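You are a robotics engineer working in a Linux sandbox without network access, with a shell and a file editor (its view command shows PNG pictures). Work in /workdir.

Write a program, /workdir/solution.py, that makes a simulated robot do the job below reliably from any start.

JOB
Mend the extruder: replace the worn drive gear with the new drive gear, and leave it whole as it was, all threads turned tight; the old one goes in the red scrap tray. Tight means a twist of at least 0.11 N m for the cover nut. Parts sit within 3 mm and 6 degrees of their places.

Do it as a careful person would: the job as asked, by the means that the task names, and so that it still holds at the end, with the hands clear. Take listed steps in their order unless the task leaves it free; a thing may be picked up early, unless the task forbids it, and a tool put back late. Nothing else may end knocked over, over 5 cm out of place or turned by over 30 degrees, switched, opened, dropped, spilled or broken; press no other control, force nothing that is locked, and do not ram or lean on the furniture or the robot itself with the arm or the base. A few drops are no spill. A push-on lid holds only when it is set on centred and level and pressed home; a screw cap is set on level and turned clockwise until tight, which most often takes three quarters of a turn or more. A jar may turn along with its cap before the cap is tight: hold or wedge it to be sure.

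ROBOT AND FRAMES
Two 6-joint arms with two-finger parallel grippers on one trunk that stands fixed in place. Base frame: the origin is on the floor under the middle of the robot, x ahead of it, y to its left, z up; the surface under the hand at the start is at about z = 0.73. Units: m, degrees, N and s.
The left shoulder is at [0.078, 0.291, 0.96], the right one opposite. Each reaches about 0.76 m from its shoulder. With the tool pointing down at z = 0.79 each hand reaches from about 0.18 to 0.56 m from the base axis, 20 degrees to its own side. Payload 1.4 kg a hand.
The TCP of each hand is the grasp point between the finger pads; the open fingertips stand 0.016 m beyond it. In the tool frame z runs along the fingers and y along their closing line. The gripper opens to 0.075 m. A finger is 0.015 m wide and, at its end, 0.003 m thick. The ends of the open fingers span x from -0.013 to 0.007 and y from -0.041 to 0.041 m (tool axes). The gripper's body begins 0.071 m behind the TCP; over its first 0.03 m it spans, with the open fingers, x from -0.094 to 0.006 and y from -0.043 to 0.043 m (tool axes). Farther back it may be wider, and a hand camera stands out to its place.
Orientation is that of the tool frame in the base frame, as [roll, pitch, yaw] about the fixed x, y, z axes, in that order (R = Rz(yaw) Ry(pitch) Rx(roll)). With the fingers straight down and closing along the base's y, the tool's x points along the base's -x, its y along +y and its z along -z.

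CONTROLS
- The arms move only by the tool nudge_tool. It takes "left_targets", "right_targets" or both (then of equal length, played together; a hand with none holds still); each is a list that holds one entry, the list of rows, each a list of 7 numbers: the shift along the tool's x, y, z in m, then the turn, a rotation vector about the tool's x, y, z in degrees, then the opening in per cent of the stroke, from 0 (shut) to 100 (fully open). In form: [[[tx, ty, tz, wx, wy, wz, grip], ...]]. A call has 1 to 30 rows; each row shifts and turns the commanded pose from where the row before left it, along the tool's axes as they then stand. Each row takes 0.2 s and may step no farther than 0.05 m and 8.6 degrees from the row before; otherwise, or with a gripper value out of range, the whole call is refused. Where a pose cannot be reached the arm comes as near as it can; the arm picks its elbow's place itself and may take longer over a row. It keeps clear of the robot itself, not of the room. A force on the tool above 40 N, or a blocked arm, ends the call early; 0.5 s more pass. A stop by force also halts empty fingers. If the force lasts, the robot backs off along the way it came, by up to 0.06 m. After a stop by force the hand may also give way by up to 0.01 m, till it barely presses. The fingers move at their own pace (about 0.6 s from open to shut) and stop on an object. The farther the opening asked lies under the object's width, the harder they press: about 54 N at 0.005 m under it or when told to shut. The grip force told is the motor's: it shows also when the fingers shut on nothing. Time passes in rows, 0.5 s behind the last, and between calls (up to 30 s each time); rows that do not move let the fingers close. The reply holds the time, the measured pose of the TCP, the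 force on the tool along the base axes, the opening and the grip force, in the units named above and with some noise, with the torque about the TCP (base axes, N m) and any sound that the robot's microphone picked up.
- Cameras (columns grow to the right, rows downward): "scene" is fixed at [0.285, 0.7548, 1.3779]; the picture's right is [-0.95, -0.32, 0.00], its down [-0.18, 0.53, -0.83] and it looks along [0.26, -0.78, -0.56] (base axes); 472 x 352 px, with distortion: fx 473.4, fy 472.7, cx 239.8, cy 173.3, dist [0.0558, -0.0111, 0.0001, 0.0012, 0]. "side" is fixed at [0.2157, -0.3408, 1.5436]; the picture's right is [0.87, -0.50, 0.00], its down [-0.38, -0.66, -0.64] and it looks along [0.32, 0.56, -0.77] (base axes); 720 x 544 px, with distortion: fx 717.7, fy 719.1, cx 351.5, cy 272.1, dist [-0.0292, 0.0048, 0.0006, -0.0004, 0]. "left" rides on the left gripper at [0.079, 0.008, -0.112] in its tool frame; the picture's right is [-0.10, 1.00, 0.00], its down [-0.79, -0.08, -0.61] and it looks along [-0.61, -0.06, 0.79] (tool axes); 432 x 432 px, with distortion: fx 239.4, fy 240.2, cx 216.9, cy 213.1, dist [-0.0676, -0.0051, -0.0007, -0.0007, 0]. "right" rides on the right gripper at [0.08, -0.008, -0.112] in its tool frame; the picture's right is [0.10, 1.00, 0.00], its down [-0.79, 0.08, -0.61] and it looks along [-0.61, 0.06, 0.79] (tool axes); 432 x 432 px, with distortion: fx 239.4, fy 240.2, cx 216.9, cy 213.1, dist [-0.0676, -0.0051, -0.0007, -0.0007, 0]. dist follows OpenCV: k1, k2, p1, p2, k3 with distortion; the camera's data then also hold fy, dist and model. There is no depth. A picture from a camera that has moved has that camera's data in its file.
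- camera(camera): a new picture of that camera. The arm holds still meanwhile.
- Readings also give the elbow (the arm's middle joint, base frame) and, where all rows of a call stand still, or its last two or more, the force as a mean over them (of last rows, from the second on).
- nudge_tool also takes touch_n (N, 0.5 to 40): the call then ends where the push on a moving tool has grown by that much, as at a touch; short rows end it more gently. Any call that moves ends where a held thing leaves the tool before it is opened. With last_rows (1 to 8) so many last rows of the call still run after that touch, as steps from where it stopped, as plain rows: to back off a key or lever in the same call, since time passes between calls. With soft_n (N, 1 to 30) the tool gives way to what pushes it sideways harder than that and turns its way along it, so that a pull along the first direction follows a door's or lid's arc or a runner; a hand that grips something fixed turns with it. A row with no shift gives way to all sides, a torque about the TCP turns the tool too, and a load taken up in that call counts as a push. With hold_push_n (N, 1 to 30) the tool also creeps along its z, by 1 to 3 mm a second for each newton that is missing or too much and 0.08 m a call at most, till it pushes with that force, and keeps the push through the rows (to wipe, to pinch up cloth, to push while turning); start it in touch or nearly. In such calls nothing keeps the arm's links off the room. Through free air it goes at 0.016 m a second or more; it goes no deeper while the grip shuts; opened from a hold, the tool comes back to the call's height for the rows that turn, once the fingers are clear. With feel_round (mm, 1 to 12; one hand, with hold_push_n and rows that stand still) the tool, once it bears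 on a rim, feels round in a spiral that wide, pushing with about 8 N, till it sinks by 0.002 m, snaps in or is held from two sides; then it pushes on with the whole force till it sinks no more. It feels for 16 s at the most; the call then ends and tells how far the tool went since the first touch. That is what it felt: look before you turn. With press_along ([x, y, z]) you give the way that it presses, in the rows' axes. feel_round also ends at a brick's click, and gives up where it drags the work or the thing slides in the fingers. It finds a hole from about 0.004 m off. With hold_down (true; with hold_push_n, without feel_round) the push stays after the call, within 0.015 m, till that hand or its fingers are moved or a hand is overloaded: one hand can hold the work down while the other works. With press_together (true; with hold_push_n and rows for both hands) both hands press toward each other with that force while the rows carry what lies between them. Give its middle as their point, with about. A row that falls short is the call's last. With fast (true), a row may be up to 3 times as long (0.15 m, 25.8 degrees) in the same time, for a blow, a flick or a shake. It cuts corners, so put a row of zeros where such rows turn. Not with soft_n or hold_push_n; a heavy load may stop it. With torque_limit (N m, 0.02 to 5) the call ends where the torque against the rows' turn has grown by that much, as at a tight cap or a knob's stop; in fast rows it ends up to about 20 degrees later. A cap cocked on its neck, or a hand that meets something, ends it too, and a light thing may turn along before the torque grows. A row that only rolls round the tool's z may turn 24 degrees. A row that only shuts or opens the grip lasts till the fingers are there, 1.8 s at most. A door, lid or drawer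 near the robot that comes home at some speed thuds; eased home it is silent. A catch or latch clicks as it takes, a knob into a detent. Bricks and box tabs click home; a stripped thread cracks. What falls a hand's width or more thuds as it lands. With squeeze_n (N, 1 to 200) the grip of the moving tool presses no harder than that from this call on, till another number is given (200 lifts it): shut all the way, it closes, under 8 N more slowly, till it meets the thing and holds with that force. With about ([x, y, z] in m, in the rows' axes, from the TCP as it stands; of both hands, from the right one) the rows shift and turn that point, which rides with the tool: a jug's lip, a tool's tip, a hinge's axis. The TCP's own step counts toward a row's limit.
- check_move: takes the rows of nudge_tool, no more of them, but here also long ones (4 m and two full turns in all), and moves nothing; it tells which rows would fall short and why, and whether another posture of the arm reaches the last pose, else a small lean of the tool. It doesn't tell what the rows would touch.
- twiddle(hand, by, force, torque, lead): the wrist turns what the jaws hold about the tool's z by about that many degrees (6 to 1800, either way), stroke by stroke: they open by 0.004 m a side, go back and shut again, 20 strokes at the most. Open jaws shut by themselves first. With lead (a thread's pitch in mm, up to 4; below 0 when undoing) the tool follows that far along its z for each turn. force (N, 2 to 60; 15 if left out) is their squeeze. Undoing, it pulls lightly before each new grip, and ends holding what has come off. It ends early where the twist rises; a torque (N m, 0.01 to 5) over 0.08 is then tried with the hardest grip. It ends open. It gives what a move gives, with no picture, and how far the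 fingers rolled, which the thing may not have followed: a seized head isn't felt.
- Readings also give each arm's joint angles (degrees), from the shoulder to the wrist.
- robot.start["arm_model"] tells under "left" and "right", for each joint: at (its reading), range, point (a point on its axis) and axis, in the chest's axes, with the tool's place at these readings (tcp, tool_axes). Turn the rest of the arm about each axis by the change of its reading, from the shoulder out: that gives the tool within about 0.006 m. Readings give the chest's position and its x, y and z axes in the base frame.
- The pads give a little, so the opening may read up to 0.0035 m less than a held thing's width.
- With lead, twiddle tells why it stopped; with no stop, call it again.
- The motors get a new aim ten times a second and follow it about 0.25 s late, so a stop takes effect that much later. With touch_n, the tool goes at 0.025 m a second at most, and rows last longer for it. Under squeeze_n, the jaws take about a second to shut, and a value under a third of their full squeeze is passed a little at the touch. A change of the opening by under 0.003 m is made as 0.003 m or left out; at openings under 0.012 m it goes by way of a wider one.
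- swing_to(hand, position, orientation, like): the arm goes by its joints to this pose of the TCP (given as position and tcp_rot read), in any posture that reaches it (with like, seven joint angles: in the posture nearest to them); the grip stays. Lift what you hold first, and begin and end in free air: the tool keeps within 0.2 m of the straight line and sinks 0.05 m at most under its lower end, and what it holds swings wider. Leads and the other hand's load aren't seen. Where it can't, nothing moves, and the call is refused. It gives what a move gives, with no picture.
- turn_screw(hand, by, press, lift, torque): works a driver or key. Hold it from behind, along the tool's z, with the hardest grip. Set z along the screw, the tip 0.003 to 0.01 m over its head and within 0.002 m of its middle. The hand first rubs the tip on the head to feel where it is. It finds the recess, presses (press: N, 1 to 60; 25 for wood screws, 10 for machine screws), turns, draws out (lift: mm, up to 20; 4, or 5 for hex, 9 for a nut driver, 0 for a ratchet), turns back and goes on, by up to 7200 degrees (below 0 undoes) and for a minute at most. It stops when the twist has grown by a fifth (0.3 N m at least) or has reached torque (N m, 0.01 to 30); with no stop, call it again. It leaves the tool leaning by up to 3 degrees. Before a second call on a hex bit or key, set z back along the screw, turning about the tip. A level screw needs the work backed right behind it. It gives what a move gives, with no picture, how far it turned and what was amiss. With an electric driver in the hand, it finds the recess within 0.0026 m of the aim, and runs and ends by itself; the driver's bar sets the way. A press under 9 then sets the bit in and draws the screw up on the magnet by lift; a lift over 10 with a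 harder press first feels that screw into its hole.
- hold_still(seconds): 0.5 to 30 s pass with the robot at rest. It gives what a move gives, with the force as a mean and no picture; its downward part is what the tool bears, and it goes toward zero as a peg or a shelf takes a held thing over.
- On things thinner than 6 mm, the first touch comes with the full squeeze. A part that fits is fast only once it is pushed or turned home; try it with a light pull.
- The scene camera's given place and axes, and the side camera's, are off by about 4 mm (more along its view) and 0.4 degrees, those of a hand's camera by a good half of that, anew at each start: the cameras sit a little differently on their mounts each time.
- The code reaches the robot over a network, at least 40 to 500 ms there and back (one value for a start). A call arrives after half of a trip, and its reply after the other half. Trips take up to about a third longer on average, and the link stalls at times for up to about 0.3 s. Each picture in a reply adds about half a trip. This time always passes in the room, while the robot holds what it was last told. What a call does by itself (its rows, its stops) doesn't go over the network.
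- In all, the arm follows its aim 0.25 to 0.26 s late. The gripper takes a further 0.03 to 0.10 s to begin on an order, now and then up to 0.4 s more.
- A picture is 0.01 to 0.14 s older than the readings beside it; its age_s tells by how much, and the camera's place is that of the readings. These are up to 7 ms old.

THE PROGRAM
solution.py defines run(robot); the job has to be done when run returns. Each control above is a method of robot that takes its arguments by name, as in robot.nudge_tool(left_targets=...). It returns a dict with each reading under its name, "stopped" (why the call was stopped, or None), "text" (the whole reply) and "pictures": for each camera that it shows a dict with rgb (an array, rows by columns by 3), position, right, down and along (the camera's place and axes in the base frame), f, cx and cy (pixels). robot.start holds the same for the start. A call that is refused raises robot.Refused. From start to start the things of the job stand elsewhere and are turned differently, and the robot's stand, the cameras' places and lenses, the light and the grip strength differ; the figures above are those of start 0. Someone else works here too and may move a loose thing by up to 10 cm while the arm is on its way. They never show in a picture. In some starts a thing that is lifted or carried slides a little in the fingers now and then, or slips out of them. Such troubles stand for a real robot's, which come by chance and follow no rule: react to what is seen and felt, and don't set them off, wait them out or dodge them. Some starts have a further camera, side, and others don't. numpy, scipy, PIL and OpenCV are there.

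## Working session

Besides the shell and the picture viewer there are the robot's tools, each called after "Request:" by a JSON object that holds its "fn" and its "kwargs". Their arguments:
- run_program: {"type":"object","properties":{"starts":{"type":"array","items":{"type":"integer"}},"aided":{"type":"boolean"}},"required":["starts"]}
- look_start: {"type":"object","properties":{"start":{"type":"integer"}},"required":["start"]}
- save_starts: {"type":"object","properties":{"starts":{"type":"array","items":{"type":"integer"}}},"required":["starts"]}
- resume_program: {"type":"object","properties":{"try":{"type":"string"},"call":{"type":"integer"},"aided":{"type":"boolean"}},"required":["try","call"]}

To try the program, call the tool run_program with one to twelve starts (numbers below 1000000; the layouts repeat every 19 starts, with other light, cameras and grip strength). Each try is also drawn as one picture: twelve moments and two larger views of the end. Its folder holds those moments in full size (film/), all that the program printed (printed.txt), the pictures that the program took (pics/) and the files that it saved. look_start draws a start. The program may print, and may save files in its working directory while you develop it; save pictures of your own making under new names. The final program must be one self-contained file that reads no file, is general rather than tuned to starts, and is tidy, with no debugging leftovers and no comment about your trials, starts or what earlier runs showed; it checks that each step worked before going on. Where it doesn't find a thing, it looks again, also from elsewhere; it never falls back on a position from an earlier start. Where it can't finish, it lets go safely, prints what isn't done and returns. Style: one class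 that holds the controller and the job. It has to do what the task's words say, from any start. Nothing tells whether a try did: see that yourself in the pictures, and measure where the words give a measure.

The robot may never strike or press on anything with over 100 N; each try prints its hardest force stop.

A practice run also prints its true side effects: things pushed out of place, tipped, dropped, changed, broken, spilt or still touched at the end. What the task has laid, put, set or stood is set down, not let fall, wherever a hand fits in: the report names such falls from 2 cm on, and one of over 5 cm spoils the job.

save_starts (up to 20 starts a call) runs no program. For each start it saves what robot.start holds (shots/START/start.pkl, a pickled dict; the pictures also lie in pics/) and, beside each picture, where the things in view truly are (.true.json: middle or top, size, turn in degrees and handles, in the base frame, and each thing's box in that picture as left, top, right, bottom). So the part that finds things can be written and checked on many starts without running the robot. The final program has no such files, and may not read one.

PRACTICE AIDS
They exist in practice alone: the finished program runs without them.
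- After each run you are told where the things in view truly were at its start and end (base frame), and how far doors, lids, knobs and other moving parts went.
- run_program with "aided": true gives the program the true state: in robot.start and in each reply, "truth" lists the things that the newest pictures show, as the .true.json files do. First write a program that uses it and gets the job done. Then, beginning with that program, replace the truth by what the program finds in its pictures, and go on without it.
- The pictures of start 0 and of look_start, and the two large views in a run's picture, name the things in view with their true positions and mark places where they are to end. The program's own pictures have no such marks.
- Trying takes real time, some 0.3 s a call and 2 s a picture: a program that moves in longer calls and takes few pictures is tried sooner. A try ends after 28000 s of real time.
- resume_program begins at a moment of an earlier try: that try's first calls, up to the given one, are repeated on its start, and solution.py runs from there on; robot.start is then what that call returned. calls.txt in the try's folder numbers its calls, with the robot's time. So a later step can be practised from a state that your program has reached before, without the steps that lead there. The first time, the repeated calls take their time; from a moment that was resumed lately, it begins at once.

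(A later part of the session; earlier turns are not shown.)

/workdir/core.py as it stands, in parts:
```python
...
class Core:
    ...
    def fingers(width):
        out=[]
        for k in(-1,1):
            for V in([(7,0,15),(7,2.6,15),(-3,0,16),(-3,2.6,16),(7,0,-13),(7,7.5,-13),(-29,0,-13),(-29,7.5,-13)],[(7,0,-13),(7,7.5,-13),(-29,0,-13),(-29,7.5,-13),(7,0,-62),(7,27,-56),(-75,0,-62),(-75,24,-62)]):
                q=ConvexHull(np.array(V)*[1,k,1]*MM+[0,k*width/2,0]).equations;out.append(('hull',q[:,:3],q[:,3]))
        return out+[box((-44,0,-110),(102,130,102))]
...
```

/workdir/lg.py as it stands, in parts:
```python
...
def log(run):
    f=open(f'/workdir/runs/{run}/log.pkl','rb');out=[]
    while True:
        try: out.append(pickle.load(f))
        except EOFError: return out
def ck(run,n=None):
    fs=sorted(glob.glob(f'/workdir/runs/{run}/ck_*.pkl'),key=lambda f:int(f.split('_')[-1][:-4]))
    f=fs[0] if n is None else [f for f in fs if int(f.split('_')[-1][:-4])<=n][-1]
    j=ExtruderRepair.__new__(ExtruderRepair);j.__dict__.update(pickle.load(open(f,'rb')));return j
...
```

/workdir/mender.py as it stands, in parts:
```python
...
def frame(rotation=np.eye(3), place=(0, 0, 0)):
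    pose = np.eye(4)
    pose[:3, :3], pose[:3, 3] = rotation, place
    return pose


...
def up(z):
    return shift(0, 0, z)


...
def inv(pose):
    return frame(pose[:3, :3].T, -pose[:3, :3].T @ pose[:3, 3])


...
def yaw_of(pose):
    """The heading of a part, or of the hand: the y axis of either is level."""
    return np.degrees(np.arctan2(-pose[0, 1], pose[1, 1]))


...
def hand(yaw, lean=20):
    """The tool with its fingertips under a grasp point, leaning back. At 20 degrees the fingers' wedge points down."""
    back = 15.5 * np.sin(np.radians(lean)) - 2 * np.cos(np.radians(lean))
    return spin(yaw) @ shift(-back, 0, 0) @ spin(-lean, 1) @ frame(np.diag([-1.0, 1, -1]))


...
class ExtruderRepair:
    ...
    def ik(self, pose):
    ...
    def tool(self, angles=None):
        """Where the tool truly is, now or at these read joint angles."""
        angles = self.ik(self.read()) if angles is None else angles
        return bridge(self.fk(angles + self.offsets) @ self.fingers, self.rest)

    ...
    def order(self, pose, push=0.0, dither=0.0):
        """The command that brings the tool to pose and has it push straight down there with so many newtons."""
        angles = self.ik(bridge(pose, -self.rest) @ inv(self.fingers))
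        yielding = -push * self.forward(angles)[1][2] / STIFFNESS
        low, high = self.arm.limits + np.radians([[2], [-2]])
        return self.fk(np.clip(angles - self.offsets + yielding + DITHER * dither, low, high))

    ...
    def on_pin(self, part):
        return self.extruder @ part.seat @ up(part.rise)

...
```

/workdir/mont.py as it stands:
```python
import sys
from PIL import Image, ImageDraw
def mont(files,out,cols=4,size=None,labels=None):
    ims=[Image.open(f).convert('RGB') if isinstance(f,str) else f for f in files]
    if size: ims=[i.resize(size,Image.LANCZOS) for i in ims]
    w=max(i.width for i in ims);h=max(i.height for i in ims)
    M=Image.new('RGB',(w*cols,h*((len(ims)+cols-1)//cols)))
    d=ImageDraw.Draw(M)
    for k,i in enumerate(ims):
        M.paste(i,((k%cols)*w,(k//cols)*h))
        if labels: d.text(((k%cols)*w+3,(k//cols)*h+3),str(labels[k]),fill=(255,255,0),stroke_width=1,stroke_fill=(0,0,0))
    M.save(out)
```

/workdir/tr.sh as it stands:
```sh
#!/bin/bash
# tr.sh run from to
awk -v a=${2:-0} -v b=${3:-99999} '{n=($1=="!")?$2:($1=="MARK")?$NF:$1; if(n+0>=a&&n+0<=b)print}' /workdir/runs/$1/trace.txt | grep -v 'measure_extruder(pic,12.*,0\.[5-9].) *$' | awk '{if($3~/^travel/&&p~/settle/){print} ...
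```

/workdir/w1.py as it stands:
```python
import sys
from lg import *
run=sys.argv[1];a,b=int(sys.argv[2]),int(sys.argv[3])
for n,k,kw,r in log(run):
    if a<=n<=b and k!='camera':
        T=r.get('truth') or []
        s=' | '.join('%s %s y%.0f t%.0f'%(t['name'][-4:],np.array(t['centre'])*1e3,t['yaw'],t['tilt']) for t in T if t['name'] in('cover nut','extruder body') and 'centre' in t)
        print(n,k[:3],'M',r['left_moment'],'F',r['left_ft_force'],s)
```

```bash
cd /workdir && cat > w4.py <<'E'
import sys
from lg import *
run=sys.argv[1];a,b=int(sys.argv[2]),int(sys.argv[3])
j=ck(run,a)
for n,k,kw,r in log(run):
    if a<=n<=b and k!='camera':
        j.last=r;T=inv(j.extruder)@j.tool()
        print(n,T[:3,3].round(1),'yaw %.0f'%yaw_of(j.tool()),'w %.1f g %.0f'%(r['left_width']*1e3,r['left_gripper_force']),'rows',len(kw['left_targets'][0]),r['left_joint angles'],r['left_ft_force'])
E
python3 w4.py 031_start8 296 342; python3 w4.py 031_start18 225 260
```

```text
296 [ -0.5 -33.2  35. ] yaw -76 w 21.0 g 49 rows 8 [27.0, 66.3, 0.0, 34.7, 69.1, 75.9, -47.5] [-1.1, 0.8, -1.2]
297 [ -2.6 -38.3  37.5] yaw -76 w 20.6 g 31 rows 12 [26.9, 67.2, 0.0, 32.4, 70.7, 73.8, -47.6] [-0.5, 1.2, 1.5]
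298 [ -0.1 -36.8  38.7] yaw -76 w 20.6 g 33 rows 12 [26.7, 66.1, 0.0, 34.3, 69.2, 73.9, -47.7] [3.7, -2.7, 1.7]
299 [ -4.2 -35.6  33.3] yaw -77 w 20.6 g 33 rows 12 [26.7, 67.1, 0.0, 33.5, 70.4, 73.7, -47.9] [-5.3, 2.9, 0.2]
300 [  5.3 -39.1  43.6] yaw -77 w 17.8 g 0 rows 12 [26.8, 65.5, 0.0, 34.5, 67.9, 74.2, -48.1] [4.9, -1.7, 3.4]
301 [ -7.9 -30.1  55.6] yaw -29 w 40.6 g 0 rows 11 [27.8, 50.0, 0.0, 62.4, 46.0, 88.9, -0.5] [-2.6, 2.6, -0.8]
303 [ -0.9 -33.8  58.6] yaw -30 w 35.7 g 0 rows 18 [27.8, 59.6, 0.0, 42.8, 60.8, 88.7, -2.2] [-0.1, -0.1, 1.0]
305 [ -0.4 -32.9  34.9] yaw -29 w 35.7 g 0 rows 14 [27.8, 60.0, 0.0, 47.5, 55.9, 89.1, -1.3] [0.3, 0.1, -0.3]
307 [ -2.7 -33.2  33.9] yaw -30 w 35.7 g 0 rows 12 [27.9, 59.5, 0.0, 48.6, 55.4, 88.8, -2.0] [0.3, 0.3, 0.5]
309 [ -2.5 -33.1  34.2] yaw -30 w 21.3 g 55 rows 1 [27.8, 59.4, 0.0, 48.6, 55.4, 88.6, -2.0] [2.9, -2.9, 0.5]
312 [ -1.4 -32.5  31.7] yaw -75 w 21.0 g 37 rows 10 [26.6, 66.8, 0.0, 34.4, 69.3, 75.1, -46.3] [-2.8, 1.3, -0.4]
313 [ -1.1 -34.3  37.2] yaw -75 w 20.6 g 32 rows 12 [26.6, 65.9, 0.0, 35.0, 68.9, 74.4, -46.2] [-3.2, 2.2, 0.3]
314 [ -0.9 -35.2  37.9] yaw -75 w 20.6 g 32 rows 12 [26.6, 65.4, 0.0, 35.9, 68.2, 74.3, -46.4] [-4.8, 2.4, -1.0]
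315 [ -0.4 -36.1  38.5] yaw -75 w 21.0 g 32 rows 12 [26.7, 65.4, 0.0, 35.8, 68.0, 74.4, -46.3] [5.9, -3.8, 0.8]
316 [  0.6 -35.   37.8] yaw -75 w 21.0 g 33 rows 12 [26.6, 65.3, 0.0, 36.1, 67.7, 74.5, -46.3] [-3.7, 2.1, -0.6]
317 [ -0.1 -33.8  37.4] yaw -75 w 21.3 g 33 rows 12 [26.4, 65.8, 0.0, 35.1, 68.7, 74.2, -46.5] [-1.9, 0.9, -0.7]
318 [ -0.2 -34.   36.1] yaw -75 w 21.0 g 33 rows 12 [26.5, 65.6, 0.0, 35.7, 68.2, 74.3, -46.6] [-3.8, 2.2, -0.3]
319 [  0.4 -35.5  36.8] yaw -75 w 21.0 g 34 rows 12 [26.6, 65.2, 0.0, 36.5, 67.4, 74.3, -46.4] [-0.8, -0.3, 0.3]
320 [  0.7 -34.2  37. ] yaw -75 w 20.6 g 32 rows 12 [26.5, 65.5, 0.0, 35.9, 67.9, 74.4, -46.4] [-2.7, 1.5, 1.4]
321 [  0.5 -33.5  37.6] yaw -75 w 20.6 g 32 rows 12 [26.5, 65.5, 0.0, 35.8, 68.2, 74.5, -46.4] [-5.2, 2.5, 0.3]
322 [ -0.1 -35.6  37.6] yaw -75 w 20.6 g 31 rows 12 [26.7, 65.0, 0.0, 36.8, 67.2, 74.5, -46.1] [5.2, -2.0, 1.2]
323 [ -0.5 -35.5  36.2] yaw -75 w 21.0 g 32 rows 12 [26.7, 65.4, 0.0, 36.3, 67.7, 74.7, -46.2] [-3.8, 1.3, 0.2]
324 [ -1.  -32.4  33.3] yaw -75 w 21.0 g 36 rows 12 [26.5, 65.8, 0.0, 36.0, 68.1, 74.6, -46.3] [-3.2, 0.8, 0.4]
325 [ -3.7 -36.6  33.2] yaw 15 w 32.9 g 0 rows 6 [29.4, 64.6, 0.0, 38.6, 65.7, 103.2, 42.8] [-4.0, 2.9, -0.5]
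326 [  1.3 -33.   33.9] yaw -75 w 21.3 g 56 rows 6 [26.5, 65.9, 0.0, 35.7, 67.9, 74.9, -46.6] [5.2, -3.6, 0.5]
327 [ -3.  -36.6  34. ] yaw 15 w 33.3 g 0 rows 6 [29.4, 65.0, 0.0, 37.5, 66.4, 103.1, 42.9] [4.5, -3.0, -0.8]
328 [  0.3 -33.2  32.6] yaw -75 w 21.3 g 56 rows 6 [26.6, 65.8, 0.0, 36.2, 67.7, 74.9, -46.5] [5.4, -2.5, 2.0]
329 [ -2.1 -36.8  35.4] yaw 15 w 33.3 g 0 rows 6 [29.3, 65.1, 0.0, 36.9, 66.7, 103.0, 42.7] [3.7, -2.9, 1.4]
330 [ -1.4 -32.8  31.5] yaw -75 w 21.0 g 54 rows 6 [26.6, 65.9, 0.0, 36.2, 68.0, 74.9, -46.4] [-5.5, 1.8, 0.5]
331 [ -2.5 -37.5  33.9] yaw 15 w 32.9 g 0 rows 6 [29.4, 65.4, 0.0, 36.9, 66.6, 103.1, 42.8] [-4.3, 3.5, 0.0]
332 [ -0.9 -33.8  33.2] yaw -75 w 21.0 g 56 rows 6 [26.7, 65.7, 0.0, 36.3, 67.7, 74.9, -46.5] [5.0, -3.0, 1.4]
333 [ -1.6 -36.7  35.7] yaw 15 w 33.3 g 0 rows 6 [29.4, 64.9, 0.0, 37.4, 66.3, 103.2, 42.7] [4.2, -2.1, -0.2]
334 [ -1.1 -35.2  33.4] yaw -75 w 21.0 g 56 rows 6 [26.8, 65.1, 0.0, 37.5, 66.8, 74.7, -46.5] [-1.7, 0.4, 1.2]
335 [ -3.8 -35.2  32.1] yaw 15 w 33.3 g 0 rows 6 [29.2, 64.4, 0.0, 39.1, 65.4, 102.8, 42.6] [4.8, -2.1, -0.3]
336 [  0.9 -32.9  32.3] yaw -75 w 21.3 g 56 rows 6 [26.5, 65.6, 0.0, 36.7, 67.2, 75.0, -46.4] [4.5, -3.6, 1.2]
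337 [ -4.4 -36.3  30.4] yaw 15 w 33.3 g 0 rows 6 [29.5, 64.8, 0.0, 38.8, 65.5, 103.1, 42.6] [4.1, -2.1, -0.8]
338 [  1.  -31.7  29.9] yaw -75 w 21.3 g 56 rows 6 [26.5, 65.7, 0.0, 37.2, 66.9, 75.1, -46.7] [3.7, -1.3, 0.3]
339 [ -2.4 -36.   34.3] yaw 15 w 33.3 g 0 rows 6 [29.2, 64.5, 0.0, 38.6, 65.5, 102.8, 42.4] [-3.3, 1.7, -1.0]
340 [ -0.8 -32.9  32.1] yaw -74 w 20.6 g 53 rows 6 [26.5, 65.8, 0.0, 36.4, 67.6, 74.6, -45.7] [-3.2, 1.6, -0.1]
341 [ -3.8 -35.8  31.8] yaw 15 w 32.9 g 0 rows 6 [29.4, 64.4, 0.0, 39.2, 65.3, 103.1, 42.5] [-5.1, 3.4, -0.8]
342 [ -1.8 -35.8  32.5] yaw 7 w 21.0 g 56 rows 6 [29.2, 63.3, 0.0, 41.4, 62.3, 101.3, 34.3] [-0.6, 0.6, -1.3]
226 [ -1.  -33.7  58.5] yaw -3 w 21.1 g 33 rows 29 [29.1, 58.1, 0.0, 45.1, 60.4, 97.7, 25.3] [-0.6, 0.6, 0.3]
228 [ -2.3 -35.4  38.8] yaw -4 w 21.1 g 34 rows 13 [29.2, 58.2, 0.0, 49.5, 55.9, 97.0, 24.5] [-1.0, 1.2, -0.2]
230 [  0.6 -35.5  42. ] yaw -2 w 21.1 g 33 rows 12 [29.1, 59.0, 0.0, 47.2, 57.4, 97.7, 25.9] [-0.7, 0.7, 0.2]
232 [ -1.7 -36.   40.2] yaw -2 w 21.1 g 33 rows 12 [29.3, 58.6, 0.0, 48.4, 56.8, 97.7, 26.0] [-1.0, 0.7, -0.8]
234 [ -2.9 -35.5  34.8] yaw -2 w 21.1 g 34 rows 13 [29.2, 58.7, 0.0, 49.3, 56.1, 97.5, 25.8] [-1.9, 1.0, 1.7]
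236 [ -0.4 -31.9  34.4] yaw -72 w 21.1 g 34 rows 11 [27.4, 62.0, 0.0, 42.9, 62.5, 76.3, -42.7] [-4.3, 3.0, -0.5]
238 [ -1.  -31.3  36.5] yaw -72 w 21.1 g 34 rows 11 [27.4, 62.4, 0.0, 41.4, 64.0, 76.5, -42.6] [5.7, -2.1, 0.5]
240 [ -0.6 -30.5  35.3] yaw -72 w 21.1 g 34 rows 9 [27.3, 62.2, 0.0, 42.3, 63.3, 76.4, -42.7] [-1.4, 0.6, -0.3]
241 [  1.8 -32.8  36.1] yaw -84 w 21.4 g 33 rows 13 [26.6, 64.3, 0.0, 37.9, 67.6, 71.8, -56.0] [-5.7, 3.3, -0.6]
242 [  2.1 -32.3  36.3] yaw -84 w 21.1 g 26 rows 14 [26.6, 64.7, 0.0, 37.1, 68.1, 71.9, -55.9] [-1.3, 0.8, 0.0]
243 [  2.8 -33.6  37.4] yaw -84 w 21.7 g 32 rows 14 [26.5, 64.2, 0.0, 38.0, 67.4, 71.3, -55.8] [5.9, -1.0, 2.4]
244 [  2.8 -33.5  36.6] yaw -84 w 21.1 g 27 rows 14 [26.7, 64.8, 0.0, 37.0, 68.0, 72.1, -55.8] [3.6, -1.9, 1.6]
245 [  2.8 -32.5  34. ] yaw -85 w 21.4 g 27 rows 14 [26.6, 65.4, 0.0, 36.4, 68.5, 72.0, -56.1] [-4.8, 2.1, -1.1]
246 [  2.9 -33.8  35.3] yaw -84 w 21.7 g 32 rows 14 [26.6, 64.8, 0.0, 37.2, 67.7, 71.7, -55.8] [-5.8, 2.4, 0.5]
247 [  2.8 -32.6  35.2] yaw -84 w 21.1 g 27 rows 14 [26.6, 64.7, 0.0, 37.4, 67.8, 71.8, -56.1] [1.4, -0.9, 0.3]
248 [  2.4 -34.1  34.8] yaw -84 w 21.4 g 33 rows 14 [26.6, 64.7, 0.0, 37.5, 67.5, 71.5, -55.6] [-0.6, -0.3, 0.9]
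249 [  2.8 -33.5  32.9] yaw -84 w 21.7 g 33 rows 14 [26.7, 65.1, 0.0, 37.1, 67.8, 72.0, -55.9] [1.1, -0.1, 1.4]
250 [  2.8 -32.5  33.6] yaw -84 w 21.4 g 28 rows 14 [26.6, 65.0, 0.0, 37.0, 68.0, 72.0, -56.1] [-5.6, 2.3, -0.1]
251 [  2.8 -34.1  34.9] yaw -84 w 21.4 g 32 rows 14 [26.6, 64.7, 0.0, 37.5, 67.4, 71.6, -55.9] [4.5, -1.8, 2.4]
252 [  2.4 -33.4  33.8] yaw -84 w 21.4 g 33 rows 14 [26.6, 64.9, 0.0, 37.4, 67.6, 71.8, -55.8] [-5.2, 1.8, -0.2]
253 [  2.6 -33.1  33. ] yaw -84 w 21.4 g 27 rows 14 [26.7, 64.5, 0.0, 38.2, 67.1, 72.0, -56.1] [-2.6, 2.4, -0.2]
254 [  0.2 -37.4  30.5] yaw 30 w 33.2 g 0 rows 7 [30.0, 66.0, 0.0, 35.9, 69.4, 105.8, 58.9] [-5.0, 3.6, -0.3]
255 [  3.8 -32.3  29.5] yaw -84 w 21.1 g 54 rows 7 [26.5, 65.1, 0.0, 38.0, 66.9, 71.8, -56.1] [0.9, 0.3, 0.6]
256 [  0.4 -36.3  32. ] yaw 30 w 32.9 g 0 rows 7 [29.9, 65.3, 0.0, 36.8, 68.9, 105.7, 59.0] [-5.0, 3.1, -0.4]
257 [  3.2 -33.3  31.4] yaw -84 w 21.1 g 55 rows 7 [26.6, 64.7, 0.0, 38.3, 66.8, 71.8, -55.9] [-2.5, 1.2, 0.7]
258 [ -0.1 -37.   30.3] yaw 30 w 33.2 g 0 rows 7 [29.9, 65.5, 0.0, 36.8, 68.9, 105.7, 58.8] [-4.2, 2.2, 0.0]
259 [  3.8 -32.8  30.9] yaw -85 w 21.4 g 55 rows 7 [26.6, 65.8, 0.0, 36.2, 68.2, 72.0, -56.2] [2.4, -0.7, 0.2]
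260 [ -0.3 -36.8  30.8] yaw 30 w 33.5 g 0 rows 7 [30.0, 64.9, 0.0, 38.0, 68.0, 105.8, 58.9] [-3.9, 2.5, -0.6]
```

```bash
cd /workdir && W=200 ./tr.sh 031_start9 56 88 | sed 's/body \[.*//' | grep -v follow_load | cut -c1-190; python3 w4.py 031_start9 58 82;  python3 w1.py 031_start9 62 82 | cut -c1-190 | sed 's/nut \[[^]]*\] y[-0-9]* t[0-9]* |  nut/nut/' | head -8
```

```text
 56 172 glide(<-56.0 -74.1 -42.4 y38 t20>,3) -> <-55.6 -74.4 -38.1 y38 t20> w21.1 g43 F[-3.2 2.4 1.6] Mz0.00 part<-55.8 -74.5 -57.7 y65 t0> held[ 7. 0.2 18.4] q0.45
 57 175 glide(<-56.0 -74.1 -46.4 y38 t20>,4) -> <-55.3 -74.6 -38.0 y38 t20> w21.1 g44 F[0.1 0.2 2.6] Mz-0.01 part<-55.4 -74.8 -57.7 y65 t0> held[ 7. 0.2 18.4] q0.45
 57 175 let_go(loose)
MARK take_off cover nut 2 call 58
 58 177 take_off(cover nut 2)
 58 177 lift_off(cover nut 2)
 58 177 reach_seat(cover nut 2)
 59 184 travel(<-2.9 -33.2 52.0 y-31 t20>,36) -> <-2.9 -33.1 51.6 y-31 t20> w37.2 g0 F[-0.9 0.4 -0.8] Mz0.00
 60 184 sight(0.20) -> (pic,True) <-3.8 -33.0 50.8 y-32 t20> w37.2 g0 F[-0.9 0.4 -0.8] Mz0.00 rest[-0.9 0. -0.8 -0.1 -0.2 -0.9]
 61 188 settle(<-2.9 -33.2 28.0 y-31 t20>) -> True <-3.5 -33.5 27.8 y-31 t20> w37.2 g0 F[-1.1 0.4 -0.2] Mz-0.02
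 62 188 sight(0.20) -> (pic,True) <-3.8 -33.4 27.7 y-31 t20> w37.2 g0 F[-1.1 0.4 -0.2] Mz-0.02 rest[-1.2 0.1 -0.9 -0.1 -0. -1.1]
 62 188 unscrew(cover nut 2)
 63 192 stroke(cover nut 2,-115,55,12) -> True <9.4 -44.8 41.5 y54 t20> w21.4 g56 F[-4.2 2. 0.5] Mz-0.06
 64 197 stroke(cover nut 2,-115,55,5.50) -> True <6.3 -45.9 41.2 y54 t20> w21.6 g32 F[-4. 2.4 -0.1] Mz-0.05
 65 202 stroke(cover nut 2,-115,55,5.50) -> True <7.7 -45.5 43.3 y54 t20> w21.4 g32 F[ 2.2 -1.9 0.7] Mz-0.06
 66 207 stroke(cover nut 2,-115,55,5.50) -> True <7.6 -45.9 42.4 y54 t20> w21.6 g33 F[-1.9 0.2 1.8] Mz-0.05
 67 212 stroke(cover nut 2,-115,55,5.50) -> True <8.8 -45.6 43.3 y54 t20> w21.4 g36 F[-2.5 2.6 1.7] Mz-0.06
 68 216 stroke(cover nut 2,-115,55,5.50) -> True <7.9 -47.0 42.2 y54 t20> w21.6 g32 F[-3.5 1.7 0.8] Mz-0.01
 69 221 stroke(cover nut 2,-115,55,5.50) -> True <8.6 -47.0 42.4 y54 t20> w21.6 g32 F[ 1.9 -1.9 2.1] Mz-0.06
 70 226 stroke(cover nut 2,-115,55,5.50) -> True <7.5 -45.4 42.9 y54 t20> w21.4 g32 F[-3.2 1.4 0. ] Mz-0.06
 71 231 stroke(cover nut 2,-115,55,5.50) -> True <8.7 -47.4 45.2 y54 t20> w21.6 g32 F[-1. 0.7 0.3] Mz-0.07
 72 236 stroke(cover nut 2,-115,55,5.50) -> True <9.8 -44.8 44.3 y54 t20> w21.4 g31 F[ 2.6 -2.8 1.6] Mz0.00
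 73 241 stroke(cover nut 2,-115,55,5.50) -> True <10.7 -47.3 48.8 y54 t20> w21.6 g32 F[-3.5 -0.1 1.9] Mz-0.04
 74 246 stroke(cover nut 2,-115,55,5.50) -> True <9.2 -49.1 47.5 y54 t20> w21.4 g31 F[-3.6 2. 2.4] Mz-0.05
 75 251 stroke(cover nut 2,-115,55,5.50) -> True <8.5 -46.4 44.8 y54 t20> w21.6 g32 F[-3.5 2. 0.8] Mz-0.06
 76 255 stroke(cover nut 2,-115,-30.00) -> True <1.6 -34.2 36.4 y-31 t21> w21.6 g32 F[ 2.3 -1.9 -0.2] Mz-0.04
 77 256 close_on(cover nut 2,<0.0 -35.0 12.5 y-0 t0>) -> <-2.3 -32.9 32.1 y-31 t20> w21.4 g43 F[-0.5 0.9 -0.4] Mz0.03
 78 256 sight(0.30) -> (pic,True) <-0.3 -31.2 31.8 y-30 t21> w21.4 g43 F[-0.5 0.9 -0.4] Mz0.03 rest[ 0.8 1.9 -1.2 -0.2 -0.4 0.1]
 78 256 rescale(cover nut 2,2.84) -> size 11.73
 78 256 pull(cover nut 2,9)
 79 256 sight(1) -> (pic,True) <-0.6 -30.8 32.0 y-31 t21> w21.4 g43 F[-0.5 0.9 -0.4] Mz0.03 part<2.0 -32.5 15.3 y16 t2> held[ 3.3 0.1 16.7] q0.69 rest[ 0.5 2.2 -1. -1.2 -0.9 -0.7] TRUE [527.
 80 261 glide(<-2.3 -32.9 41.1 y-31 t20>) -> <-2.4 -33.1 40.9 y-31 t20> w21.4 g43 F[-0.2 1. 0.8] Mz-0.01 part<-0.2 -34.5 24.0 y15 t0> held[ 3.3 0.1 16.7] q0.69
 81 261 sight(1) -> (pic,True) <-1.5 -32.0 40.8 y-30 t21> w21.4 g43 F[-0.2 1. 0.8] Mz-0.01 part<1.0 -33.5 23.9 y16 t1> held[ 3.2 0.1 16.8] q0.61 rest[-0.3 1.3 -1. -0.6 -0.6 -0.4] TRUE [526
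 81 261 pull(cover nut 2,9) -> True 
 81 261 park(cover nut 2)
 82 268 travel(<-161.4 63.8 -41.1 y-29 t20>) -> <-162.3 64.3 -42.2 y-29 t20> w21.4 g43 F[ 0.1 0.1 -0.2] Mz-0.03 part<-160.0 63.1 -59.1 y17 t0> held[ 3.2 0.1 16.8] q0.61
 83 268 set_down(<-161.5 63.9 -52.9 y-29 t20>)
 84 272 glide(<-161.5 63.9 -53.9 y-29 t20>,3) -> <-161.2 63.6 -53.0 y-29 t20> w21.4 g44 F[ 0.9 1.4 -0.3] Mz0.01 part<-158.8 62.3 -70.1 y18 t0> held[ 3.2 0.1 17. ] q0.70
 85 274 glide(<-161.5 63.9 -57.9 y-29 t20>,4) -> <-160.2 63.2 -56.5 y-29 t20> w21.4 g44 F[-0.3 0.8 0.2] Mz0.00 part<-157.7 61.9 -73.6 y18 t0> held[ 3.2 0.1 17. ] q0.70
 86 277 glide(<-161.5 63.9 -61.9 y-29 t20>,4) -> <-160.1 63.1 -56.9 y-29 t20> w21.4 g43 F[-0.6 0.5 3.8] Mz0.00 part<-157.6 61.8 -74.0 y18 t0> held[ 3.2 0.1 17. ] q0.70
 86 277 let_go(loose)
MARK take_off cover call 87
 87 279 take_off(cover)
 87 279 lift_off(cover)
 87 279 reach_seat(cover)
 88 286 travel(<0.0 3.4 41.8 y-90 t20>,57) -> <0.2 3.4 40.7 y-90 t20> w57.4 g0 F[1. 0.8 0.2] Mz-0.02
58 [-56.7 -73.6 -13. ] yaw 39 w 37.2 g 0 rows 7 [38.3, 56.4, 0.0, 63.5, 51.8, 109.3, 78.1] [0.2, 0.4, -0.4]
59 [ -2.9 -33.1  51.6] yaw -30 w 37.2 g 0 rows 28 [29.2, 50.3, 0.0, 60.7, 45.4, 89.2, 1.3] [-0.9, 0.4, -0.8]
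61 [ -2.6 -33.6  28.6] yaw -29 w 37.2 g 0 rows 13 [29.3, 51.7, 0.0, 63.3, 41.6, 89.4, 2.3] [-1.1, 0.4, -0.2]
63 [ 10.6 -44.9  42.4] yaw 56 w 21.4 g 56 rows 14 [31.1, 65.5, 0.0, 33.4, 72.7, 109.4, 89.1] [-4.2, 2.0, 0.5]
64 [  7.5 -46.1  42.1] yaw 56 w 21.6 g 32 rows 18 [31.3, 64.9, 0.0, 34.8, 72.1, 109.1, 89.3] [-4.0, 2.4, -0.1]
65 [  9.  -45.6  44.2] yaw 56 w 21.4 g 32 rows 18 [31.2, 65.4, 0.0, 33.1, 73.1, 109.2, 88.7] [2.2, -1.9, 0.7]
66 [  8.8 -46.   43.4] yaw 56 w 21.6 g 33 rows 18 [31.3, 64.9, 0.0, 34.5, 72.1, 109.1, 88.8] [-1.9, 0.2, 1.8]
67 [ 10.  -45.7  44.3] yaw 56 w 21.4 g 36 rows 18 [31.2, 65.8, 0.0, 32.4, 73.4, 109.1, 89.0] [-2.5, 2.6, 1.7]
68 [  9.1 -47.1  43.1] yaw 56 w 21.6 g 32 rows 18 [31.2, 65.7, 0.0, 32.9, 73.0, 108.7, 88.9] [-3.5, 1.7, 0.8]
69 [  9.8 -47.1  43.4] yaw 56 w 21.6 g 32 rows 18 [31.3, 65.5, 0.0, 33.2, 72.8, 109.2, 89.3] [1.9, -1.9, 2.1]
70 [  8.8 -45.5  43.9] yaw 56 w 21.4 g 32 rows 18 [31.2, 64.9, 0.0, 34.3, 72.3, 108.9, 89.0] [-3.2, 1.4, 0.0]
71 [  9.9 -47.5  46.2] yaw 56 w 21.6 g 32 rows 18 [31.3, 65.7, 0.0, 32.2, 73.5, 108.9, 89.1] [-1.0, 0.7, 0.3]
72 [ 11.  -45.   45.2] yaw 56 w 21.4 g 31 rows 18 [31.1, 65.8, 0.0, 32.2, 73.5, 109.2, 89.0] [2.6, -2.8, 1.6]
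73 [ 11.9 -47.4  49.7] yaw 56 w 21.6 g 32 rows 18 [31.2, 66.3, 0.0, 30.1, 74.6, 109.1, 89.2] [-3.5, -0.1, 1.9]
74 [ 10.4 -49.2  48.4] yaw 56 w 21.4 g 31 rows 18 [31.5, 66.1, 0.0, 31.0, 74.1, 109.4, 89.3] [-3.6, 2.0, 2.4]
75 [  9.7 -46.5  45.7] yaw 56 w 21.6 g 32 rows 18 [31.1, 65.2, 0.0, 33.2, 72.9, 108.8, 89.0] [-3.5, 2.0, 0.8]
76 [  2.9 -34.3  37.3] yaw -29 w 21.6 g 32 rows 14 [29.0, 51.6, 0.0, 61.6, 42.4, 89.4, 2.2] [2.3, -1.9, -0.2]
77 [ -1.1 -33.1  33. ] yaw -29 w 21.4 g 43 rows 1 [29.1, 51.5, 0.0, 62.8, 42.1, 89.3, 2.2] [-0.5, 0.9, -0.4]
80 [ -1.2 -33.3  41.8] yaw -29 w 21.4 g 43 rows 12 [29.1, 51.3, 0.0, 61.1, 44.2, 89.2, 2.1] [-0.2, 1.0, 0.8]
82 [-162.3   64.3  -42.2] yaw -28 w 21.4 g 43 rows 29 [28.2, 24.6, 0.0, 129.4, 2.8, 89.0, 2.2] [0.1, 0.1, -0.2]
63 nud M [0.02, -0.07, -0.06] F [-4.2, 2.0, 0.5]  nut [525.  46. 817.] y78 t1 | body [525.  81. 781.] y-89 t1
64 nud M [-0.01, 0.04, -0.05] F [-4.0, 2.4, -0.1]  nut [524.  45. 817.] y-124 t1 | body [524.  80. 781.] y-90 t1
65 nud M [0.02, 0.05, -0.06] F [2.2, -1.9, 0.7]  nut [524.  47. 818.] y39 t2 | body [524.  81. 781.] y-90 t2
66 nud M [0.04, 0.07, -0.05] F [-1.9, 0.2, 1.8]  nut [524.  46. 818.] y-159 t1 | body [524.  80. 781.] y-89 t1
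67 nud M [0.09, 0.08, -0.06] F [-2.5, 2.6, 1.7]  nut [525.  46. 818.] y6 t1 | body [525.  80. 781.] y-90 t1
68 nud M [0.04, -0.02, -0.01] F [-3.5, 1.7, 0.8]  nut [525.  45. 818.] y168 t1 | body [524.  80. 781.] y-89 t1
69 nud M [-0.01, 0.02, -0.06] F [1.9, -1.9, 2.1]  nut [524.  45. 818.] y-28 t0 | body [524.  80. 781.] y-90 t0
70 nud M [-0.01, 0.05, -0.06] F [-3.2, 1.4, 0.0]  nut [524.  46. 819.] y134 t1 | body [524.  80. 781.] y-89 t1
```

```bash
cd /workdir && cat > w5.py <<'E'
import sys
from lg import *
for run,n,k,yaws in (('031_start9',63,1,(-115,-30,55)),('031_start8',99,1,(-75,-30,15)),('031_start3',66,1,(-85,-30,25)),('031_start7',66,1,(-110,-30,60)),('031_start5',70,1,(-105,-30,65))):
    j=ck(run,n);print(run,'off',np.degrees(j.offsets),j.fingers[:3,3],'E',j.extruder[:3,3],'shoulder',j.arm.points[0])
    nut=j.nuts[k];j.rest=np.zeros(6)
    for y in yaws:
        T=frame(place=j.on_pin(nut)[:3,3])@up(20)@hand(y)
        print('  ',y,np.degrees(j.ik(j.order(T))),j.order(T)[:3,3])
    r=[r for m,_,_,r in log(run) if m==n][0];print('   read',r['left_joint angles'],r['left_position'], r['text'].split('\n')[-4])
E
python3 w5.py
```

```text
031_start9 off [-0.2  -1.61  1.84  3.34  0.48 -2.2 ] [2.17 1.12 4.96] E [507.81  86.89 803.8 ] shoulder [ 59.9 300.1 919. ]
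   -115 [ 27.1   65.67  36.23  73.84  69.53 -85.78] [521.95  44.63 832.11]
   -30 [29.26 51.48 63.94 41.   89.19  1.32] [520.04  38.54 835.49]
   55 [ 31.24  66.    35.59  73.39 109.47  87.99] [522.96  35.47 832.13]
   read [31.1, 65.5, 0.0, 33.4, 72.7, 109.4, 89.1] [0.5353, 0.0288, 0.8477] right_elbow: [0.0711, -0.3018, 1.2242]
031_start8 off [ 0.26 -1.03  0.78 -3.48  0.78  0.27] [0.24 0.78 2.26] E [538.87  79.58 803.99] shoulder [ 60.1 299.9 919. ]
   -75 [ 26.31  66.21  36.29  67.66  74.4  -46.94] [525.29  54.55 827.6 ]
   -30 [27.81 60.18 48.45 55.12 88.56 -2.09] [523.71  52.5  826.83]
   15 [ 29.3   65.69  37.37  66.14 103.11  42.5 ] [523.54  49.93 827.21]
   read [29.5, 65.3, 0.0, 36.7, 66.3, 103.8, 42.6] [0.5259, 0.0485, 0.8336] right_elbow: [0.0719, -0.303, 1.2241]
031_start3 off [-0.04 -0.85  0.75 -1.63 -0.07  0.7 ] [0.84 0.66 2.3 ] E [530.8   79.28 804.61] shoulder [ 59.9 300.  919.1]
   -85 [ 26.84  65.78  36.43  68.64  73.18 -57.28] [525.42  50.14 830.49]
   -30 [28.55 57.71 52.61 51.41 89.57 -2.1 ] [523.34  48.25 830.22]
   25 [ 30.24  65.33  37.38  67.29 106.39  52.82] [522.99  45.47 830.51]
   read [30.3, 64.6, 0.0, 37.9, 66.6, 106.5, 52.3] [0.5246, 0.0448, 0.8345] right_elbow: [0.0718, -0.3029, 1.224]
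031_start7 off [ 0.8  -2.44  2.04 -0.27  2.71  1.65] [ 1.26 -0.21  5.13] E [519.62 130.81 806.77] shoulder [ 60.  300.2 919.2]
   -110 [ 20.96  62.62  42.92  74.5   67.3  -89.79] [524.25  97.1  829.3 ]
   -30 [22.92 49.4  68.36 43.03 85.14 -7.56] [520.19  96.61 829.66]
   60 [ 25.41  61.75  44.57  72.97 107.24  84.31] [517.78  91.08 827.92]
   read [25.3, 61.9, 0.0, 43.4, 73.6, 106.6, 83.9] [0.5193, 0.0893, 0.8319] right_elbow: [0.0709, -0.3029, 1.2238]
031_start5 off [ 0.07 -1.8   1.62  0.46  1.81  0.8 ] [1.69 1.62 4.78] E [520.06 185.86 805.49] shoulder [ 60.1 300.  919.3]
   -105 [ 15.63  55.1   56.61  67.75  68.2  -90.05] [525.08 148.22 831.65]
   -30 [ 17.58  44.6   76.46  39.07  84.   -12.42] [522.37 145.18 832.45]
   65 [ 20.13  55.07  56.66  66.23 108.12  84.09] [524.09 140.71 830.68]
   read [20.0, 54.4, 0.0, 57.1, 65.9, 107.4, 84.5] [0.5247, 0.1398, 0.8333] right_elbow: [0.0701, -0.3018, 1.2239]
```

```bash
cd /workdir && for s in 9 8 7; do W=200 ./tr.sh 031_start$s 0 14 | sed 's/body \[.*//' | cut -c1-170; grep -m8 measure_extruder runs/031_start$s/trace.txt | cut -c1-150; done
```

```text
mount [-0.7 0.7 -1. -0.1 0.1 0. ]
MARK survey None call 0
 0 0 survey(None)
 1 3 spot_extruder(pic) -> (<526.0 85.3 800.0 y-0 t0>) 
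 1 3 calibrate(<526.0 85.3 800.0 y-0 t0>)
 2 8 travel(<-27.9 12.9 110.0 y-25 t10>,75) -> <-27.4 13.3 111.8 y-25 t10> w74.9 g0 F[-0.9 -0.2 0.1] Mz-0.01
 3 8 spot_extruder(pic) -> (<10.2 -17.9 0.0 y6 t0>) 
 3 8 measure_extruder(pic,24,(15,15,15,3,3,5)) -> (<-11.9 -54.8 243.6 y-115 t43>,0.59) 
 4 13 travel(<-3.0 1.6 65.0 y-29 t20>,75) -> <-3.2 1.5 63.7 y-28 t20> w74.9 g0 F[ 0.4 -0.2 0.3] Mz-0.05
 5 13 measure_extruder(pic,24,(15,15,15,3,3,5)) -> (<-3.2 -57.6 169.9 y-112 t59>,0.67) 
 6 20 travel(<-15.5 4.8 60.0 y46 t20>,75) -> <-16.6 4.6 59.1 y46 t20> w74.9 g0 F[ 0.3 -0.2 -0.5] Mz-0.01
 7 20 measure_extruder(pic,24,(15,15,15,3,3,5)) -> (<-22.7 -47.3 178.1 y-67 t58>,0.63) 
 8 27 travel(<-12.4 10.4 60.0 y-103 t20>,75) -> <-13.2 10.5 58.1 y-103 t20> w74.9 g0 F[ 0.3 0.1 -0.5] Mz0.00
 9 27 measure_extruder(pic,24,(15,15,15,3,3,5)) -> (<13.3 -55.0 171.8 y148 t57>,0.92) 
 10 33 travel(<-56.9 30.9 60.0 y-47 t26>,75) -> <-56.6 31.1 60.8 y-47 t26> w74.9 g0 F[ 0.1 -0.1 0.2] Mz0.00
 11 33 measure_extruder(pic,24,(15,15,15,3,3,5)) -> (<22.5 -38.7 216.7 y-121 t66>,0.63) 
 11 33 calibrate(<18.2 -1.9 -3.8 y-1 t0>) -> True 
 11 33 spot_tray(pic) -> tray [565.4 -67. 742.8][95.6 78.7]
 12 37 travel(<-14.7 -108.1 96.2 y13 t30>,75,False) -> <-16.0 -106.8 93.1 y13 t29> w74.9 g0 F[-2.9 1.9 -0.6] Mz-0.02
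 13 37 spot_tray(pic) -> tray [557.8 -60.6 742.8][102.3 78.7]
 14 41 travel(<-108.3 69.8 96.2 y-74 t0>,75,False) -> <-108.4 70.5 94.4 y-74 t0> w74.9 g0 F[0.5 0. 0.3] Mz-0.01
The extruder is mended.
cpu 21.841767531 clock 745.5
   3    8   measure_extruder(pic,24,(15,15,15,3,3,5)) -> (<-11.9 -54.8 243.6 y-115 t43>,0.59) 
   5   13   measure_extruder(pic,24,(15,15,15,3,3,5)) -> (<-3.2 -57.6 169.9 y-112 t59>,0.67) 
   7   20   measure_extruder(pic,24,(15,15,15,3,3,5)) -> (<-22.7 -47.3 178.1 y-67 t58>,0.63) 
   9   27   measure_extruder(pic,24,(15,15,15,3,3,5)) -> (<13.3 -55.0 171.8 y148 t57>,0.92) 
  11   33   measure_extruder(pic,24,(15,15,15,3,3,5)) -> (<22.5 -38.7 216.7 y-121 t66>,0.63) 
  17   48     measure_extruder(pic,12,(2,2,1.50,0.20,0.20,1)) -> (<-2.2 -51.5 170.3 y-134 t58>,0.58) 
  19   52     measure_extruder(pic,12,(2,2,1.50,0.20,0.20,1)) -> (<-2.1 -30.2 158.2 y-134 t57>,0.52) 
  21   54    measure_extruder(pic,12,(2,2,1.50,0.30,0.30,1)) -> (<-2.1 -30.0 157.2 y-134 t58>,0.54) 
mount [ 4.1 0.9 -1.7 -0. -0.1 -0. ]
MARK survey None call 0
 0 0 survey(None)
 1 2 spot_extruder(pic) -> (<527.7 79.3 800.0 y-0 t0>) 
 1 2 calibrate(<527.7 79.3 800.0 y-0 t0>)
 2 8 travel(<-27.8 13.1 110.0 y-25 t10>,75) -> <-27.7 13.7 108.0 y-25 t10> w74.9 g0 F[0.1 0.3 0.4] Mz0.00
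 3 8 spot_extruder(pic) -> (<-6.5 7.0 0.0 y-0 t0>) 
 3 8 measure_extruder(pic,24,(15,15,15,3,3,5)) -> (<2.8 -69.2 228.7 y-112 t52>,0.72) 
 4 14 travel(<-3.1 1.5 65.0 y-26 t20>,75) -> <-3.5 0.8 66.0 y-26 t20> w74.9 g0 F[-0.4 -0.2 -0.5] Mz0.03
 5 14 measure_extruder(pic,24,(15,15,15,3,3,5)) -> (<-1.6 -58.6 180.0 y-110 t57>,0.73) 
 6 20 travel(<-15.7 4.0 60.0 y49 t20>,75) -> <-15.3 3.6 63.1 y49 t20> w74.9 g0 F[-0.2 0. 0.5] Mz0.01
 7 20 measure_extruder(pic,24,(15,15,15,3,3,5)) -> (<-16.4 -52.5 182.5 y-64 t59>,0.61) 
 8 28 travel(<-12.9 9.9 60.0 y-101 t20>,75) -> <-12.6 9.5 60.8 y-101 t20> w74.9 g0 F[-1.1 0.4 0.5] Mz0.01
 9 28 measure_extruder(pic,24,(15,15,15,3,3,5)) -> (<12.6 -54.0 179.5 y152 t57>,0.90) 
 10 34 travel(<-57.5 29.7 60.0 y-46 t26>,75) -> <-58.7 29.9 58.5 y-46 t26> w74.9 g0 F[1. 0. 0.] Mz0.02
 11 34 measure_extruder(pic,24,(15,15,15,3,3,5)) -> (<24.0 -30.0 224.1 y-120 t66>,0.63) 
 11 34 calibrate(<-11.2 -0.1 -4.0 y-1 t0>) -> True 
 11 34 spot_tray(pic) -> tray [573.8 -74.2 743. ][95.9 73.7]
 12 39 travel(<-77.6 -158.8 96.0 y-37 t30>,75,False) -> <-76.8 -158.8 98.0 y-37 t30> w74.9 g0 F[-0.6 1.1 0.4] Mz-0.03
 13 39 spot_tray(pic) -> tray [588.8 -81.2 743. ][98.8 76.8]
 14 43 travel(<-107.4 72.2 96.0 y27 t0>,75,False) -> <-106.7 72.9 92.1 y27 t0> w74.9 g0 F[ 1.1 -0.1 1.4] Mz-0.01
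Trying again: the cover nut 1 is not where it should be.
Trying again: the cover nut 2 is not where it should be.
The extruder is mended.
cpu 32.476217283 clock 1063.9
   3    8   measure_extruder(pic,24,(15,15,15,3,3,5)) -> (<2.8 -69.2 228.7 y-112 t52>,0.72) 
   5   14   measure_extruder(pic,24,(15,15,15,3,3,5)) -> (<-1.6 -58.6 180.0 y-110 t57>,0.73) 
   7   20   measure_extruder(pic,24,(15,15,15,3,3,5)) -> (<-16.4 -52.5 182.5 y-64 t59>,0.61) 
   9   28   measure_extruder(pic,24,(15,15,15,3,3,5)) -> (<12.6 -54.0 179.5 y152 t57>,0.90) 
  11   34   measure_extruder(pic,24,(15,15,15,3,3,5)) -> (<24.0 -30.0 224.1 y-120 t66>,0.63) 
  17   50     measure_extruder(pic,12,(2,2,1.50,0.20,0.20,1)) -> (<-1.5 -47.7 174.2 y-134 t58>,0.56) 
  19   55     measure_extruder(pic,12,(2,2,1.50,0.20,0.20,1)) -> (<-0.9 -27.3 161.4 y-134 t58>,0.50) 
  21   57    measure_extruder(pic,12,(2,2,1.50,0.30,0.30,1)) -> (<-1.2 -28.3 161.4 y-134 t58>,0.55) 
mount [-1.1 1. -6.2 0.1 -0.1 -0.1]
MARK survey None call 0
 0 0 survey(None)
 1 2 spot_extruder(pic) -> (<531.4 123.5 800.0 y3 t0>) 
 1 2 calibrate(<531.4 123.5 800.0 y3 t0>)
 2 8 travel(<-28.2 12.3 110.0 y-24 t10>,75) -> <-28.6 12.3 109.3 y-24 t10> w75.1 g0 F[0.2 0.4 0.2] Mz-0.01
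 3 8 spot_extruder(pic) -> (<-8.5 2.8 0.0 y-6 t0>) 
 3 8 measure_extruder(pic,24,(15,15,15,3,3,5)) -> (<-1.7 -74.8 228.4 y-108 t49>,0.77) 
 4 12 travel(<-3.2 1.1 65.0 y-18 t20>,75) -> <-3.3 1.3 65.3 y-18 t20> w75.1 g0 F[-1.2 0.6 1. ] Mz0.00
 5 12 measure_extruder(pic,24,(15,15,15,3,3,5)) -> (<-0.7 -62.9 179.2 y-105 t57>,0.66) 
 6 18 travel(<-16.0 2.4 60.0 y55 t20>,75) -> <-15.3 2.5 59.6 y55 t20> w75.1 g0 F[ 0.3 -0.3 0.1] Mz-0.04
 7 18 measure_extruder(pic,24,(15,15,15,3,3,5)) -> (<-17.2 -58.6 182.7 y-60 t57>,0.60) 
 8 25 travel(<-13.8 8.6 60.0 y-95 t20>,75) -> <-14.4 6.9 59.2 y-95 t20> w75.1 g0 F[-3.2 1.3 -0.2] Mz-0.04
 9 25 measure_extruder(pic,24,(15,15,15,3,3,5)) -> (<14.8 -56.8 177.3 y163 t55>,0.91) 
 10 30 travel(<-60.1 24.1 60.0 y-40 t26>,75) -> <-59.8 24.1 59.7 y-40 t26> w75.1 g0 F[-1. 0. -0.3] Mz0.00
 11 30 measure_extruder(pic,24,(15,15,15,3,3,5)) -> (<22.8 -36.9 222.3 y-115 t66>,0.64) 
 11 30 calibrate(<11.8 -7.2 -6.8 y3 t0>) -> True 
 11 30 spot_tray(pic) -> tray [577.5 2.4 745.8][95.6 70.2]
 12 34 travel(<-16.3 -90.8 93.2 y21 t30>,75,False) -> <-15.4 -90.7 96.4 y20 t30> w75.1 g0 F[-1.1 0.8 -0.1] Mz0.01
 13 34 spot_tray(pic) -> tray [566.7 3.2 745.8][98.5 76.8]
 14 38 travel(<-109.8 67.2 93.2 y-65 t0>,75,False) -> <-108.1 67.1 91.7 y-65 t0> w75.1 g0 F[ 0.6 -0.2 -0.2] Mz0.01
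The extruder is mended.
cpu 26.498871876 clock 763.2
   3    8   measure_extruder(pic,24,(15,15,15,3,3,5)) -> (<-1.7 -74.8 228.4 y-108 t49>,0.77) 
   5   12   measure_extruder(pic,24,(15,15,15,3,3,5)) -> (<-0.7 -62.9 179.2 y-105 t57>,0.66) 
   7   18   measure_extruder(pic,24,(15,15,15,3,3,5)) -> (<-17.2 -58.6 182.7 y-60 t57>,0.60) 
   9   25   measure_extruder(pic,24,(15,15,15,3,3,5)) -> (<14.8 -56.8 177.3 y163 t55>,0.91) 
  11   30   measure_extruder(pic,24,(15,15,15,3,3,5)) -> (<22.8 -36.9 222.3 y-115 t66>,0.64) 
  17   44     measure_extruder(pic,12,(2,2,1.50,0.20,0.20,1)) -> (<-1.3 -53.2 174.8 y-133 t58>,0.58) 
  19   47     measure_extruder(pic,12,(2,2,1.50,0.20,0.20,1)) -> (<0.2 -33.7 161.5 y-134 t58>,0.58) 
  21   49    measure_extruder(pic,12,(2,2,1.50,0.30,0.30,1)) -> (<-1.3 -35.4 162.3 y-134 t58>,0.60) 
```

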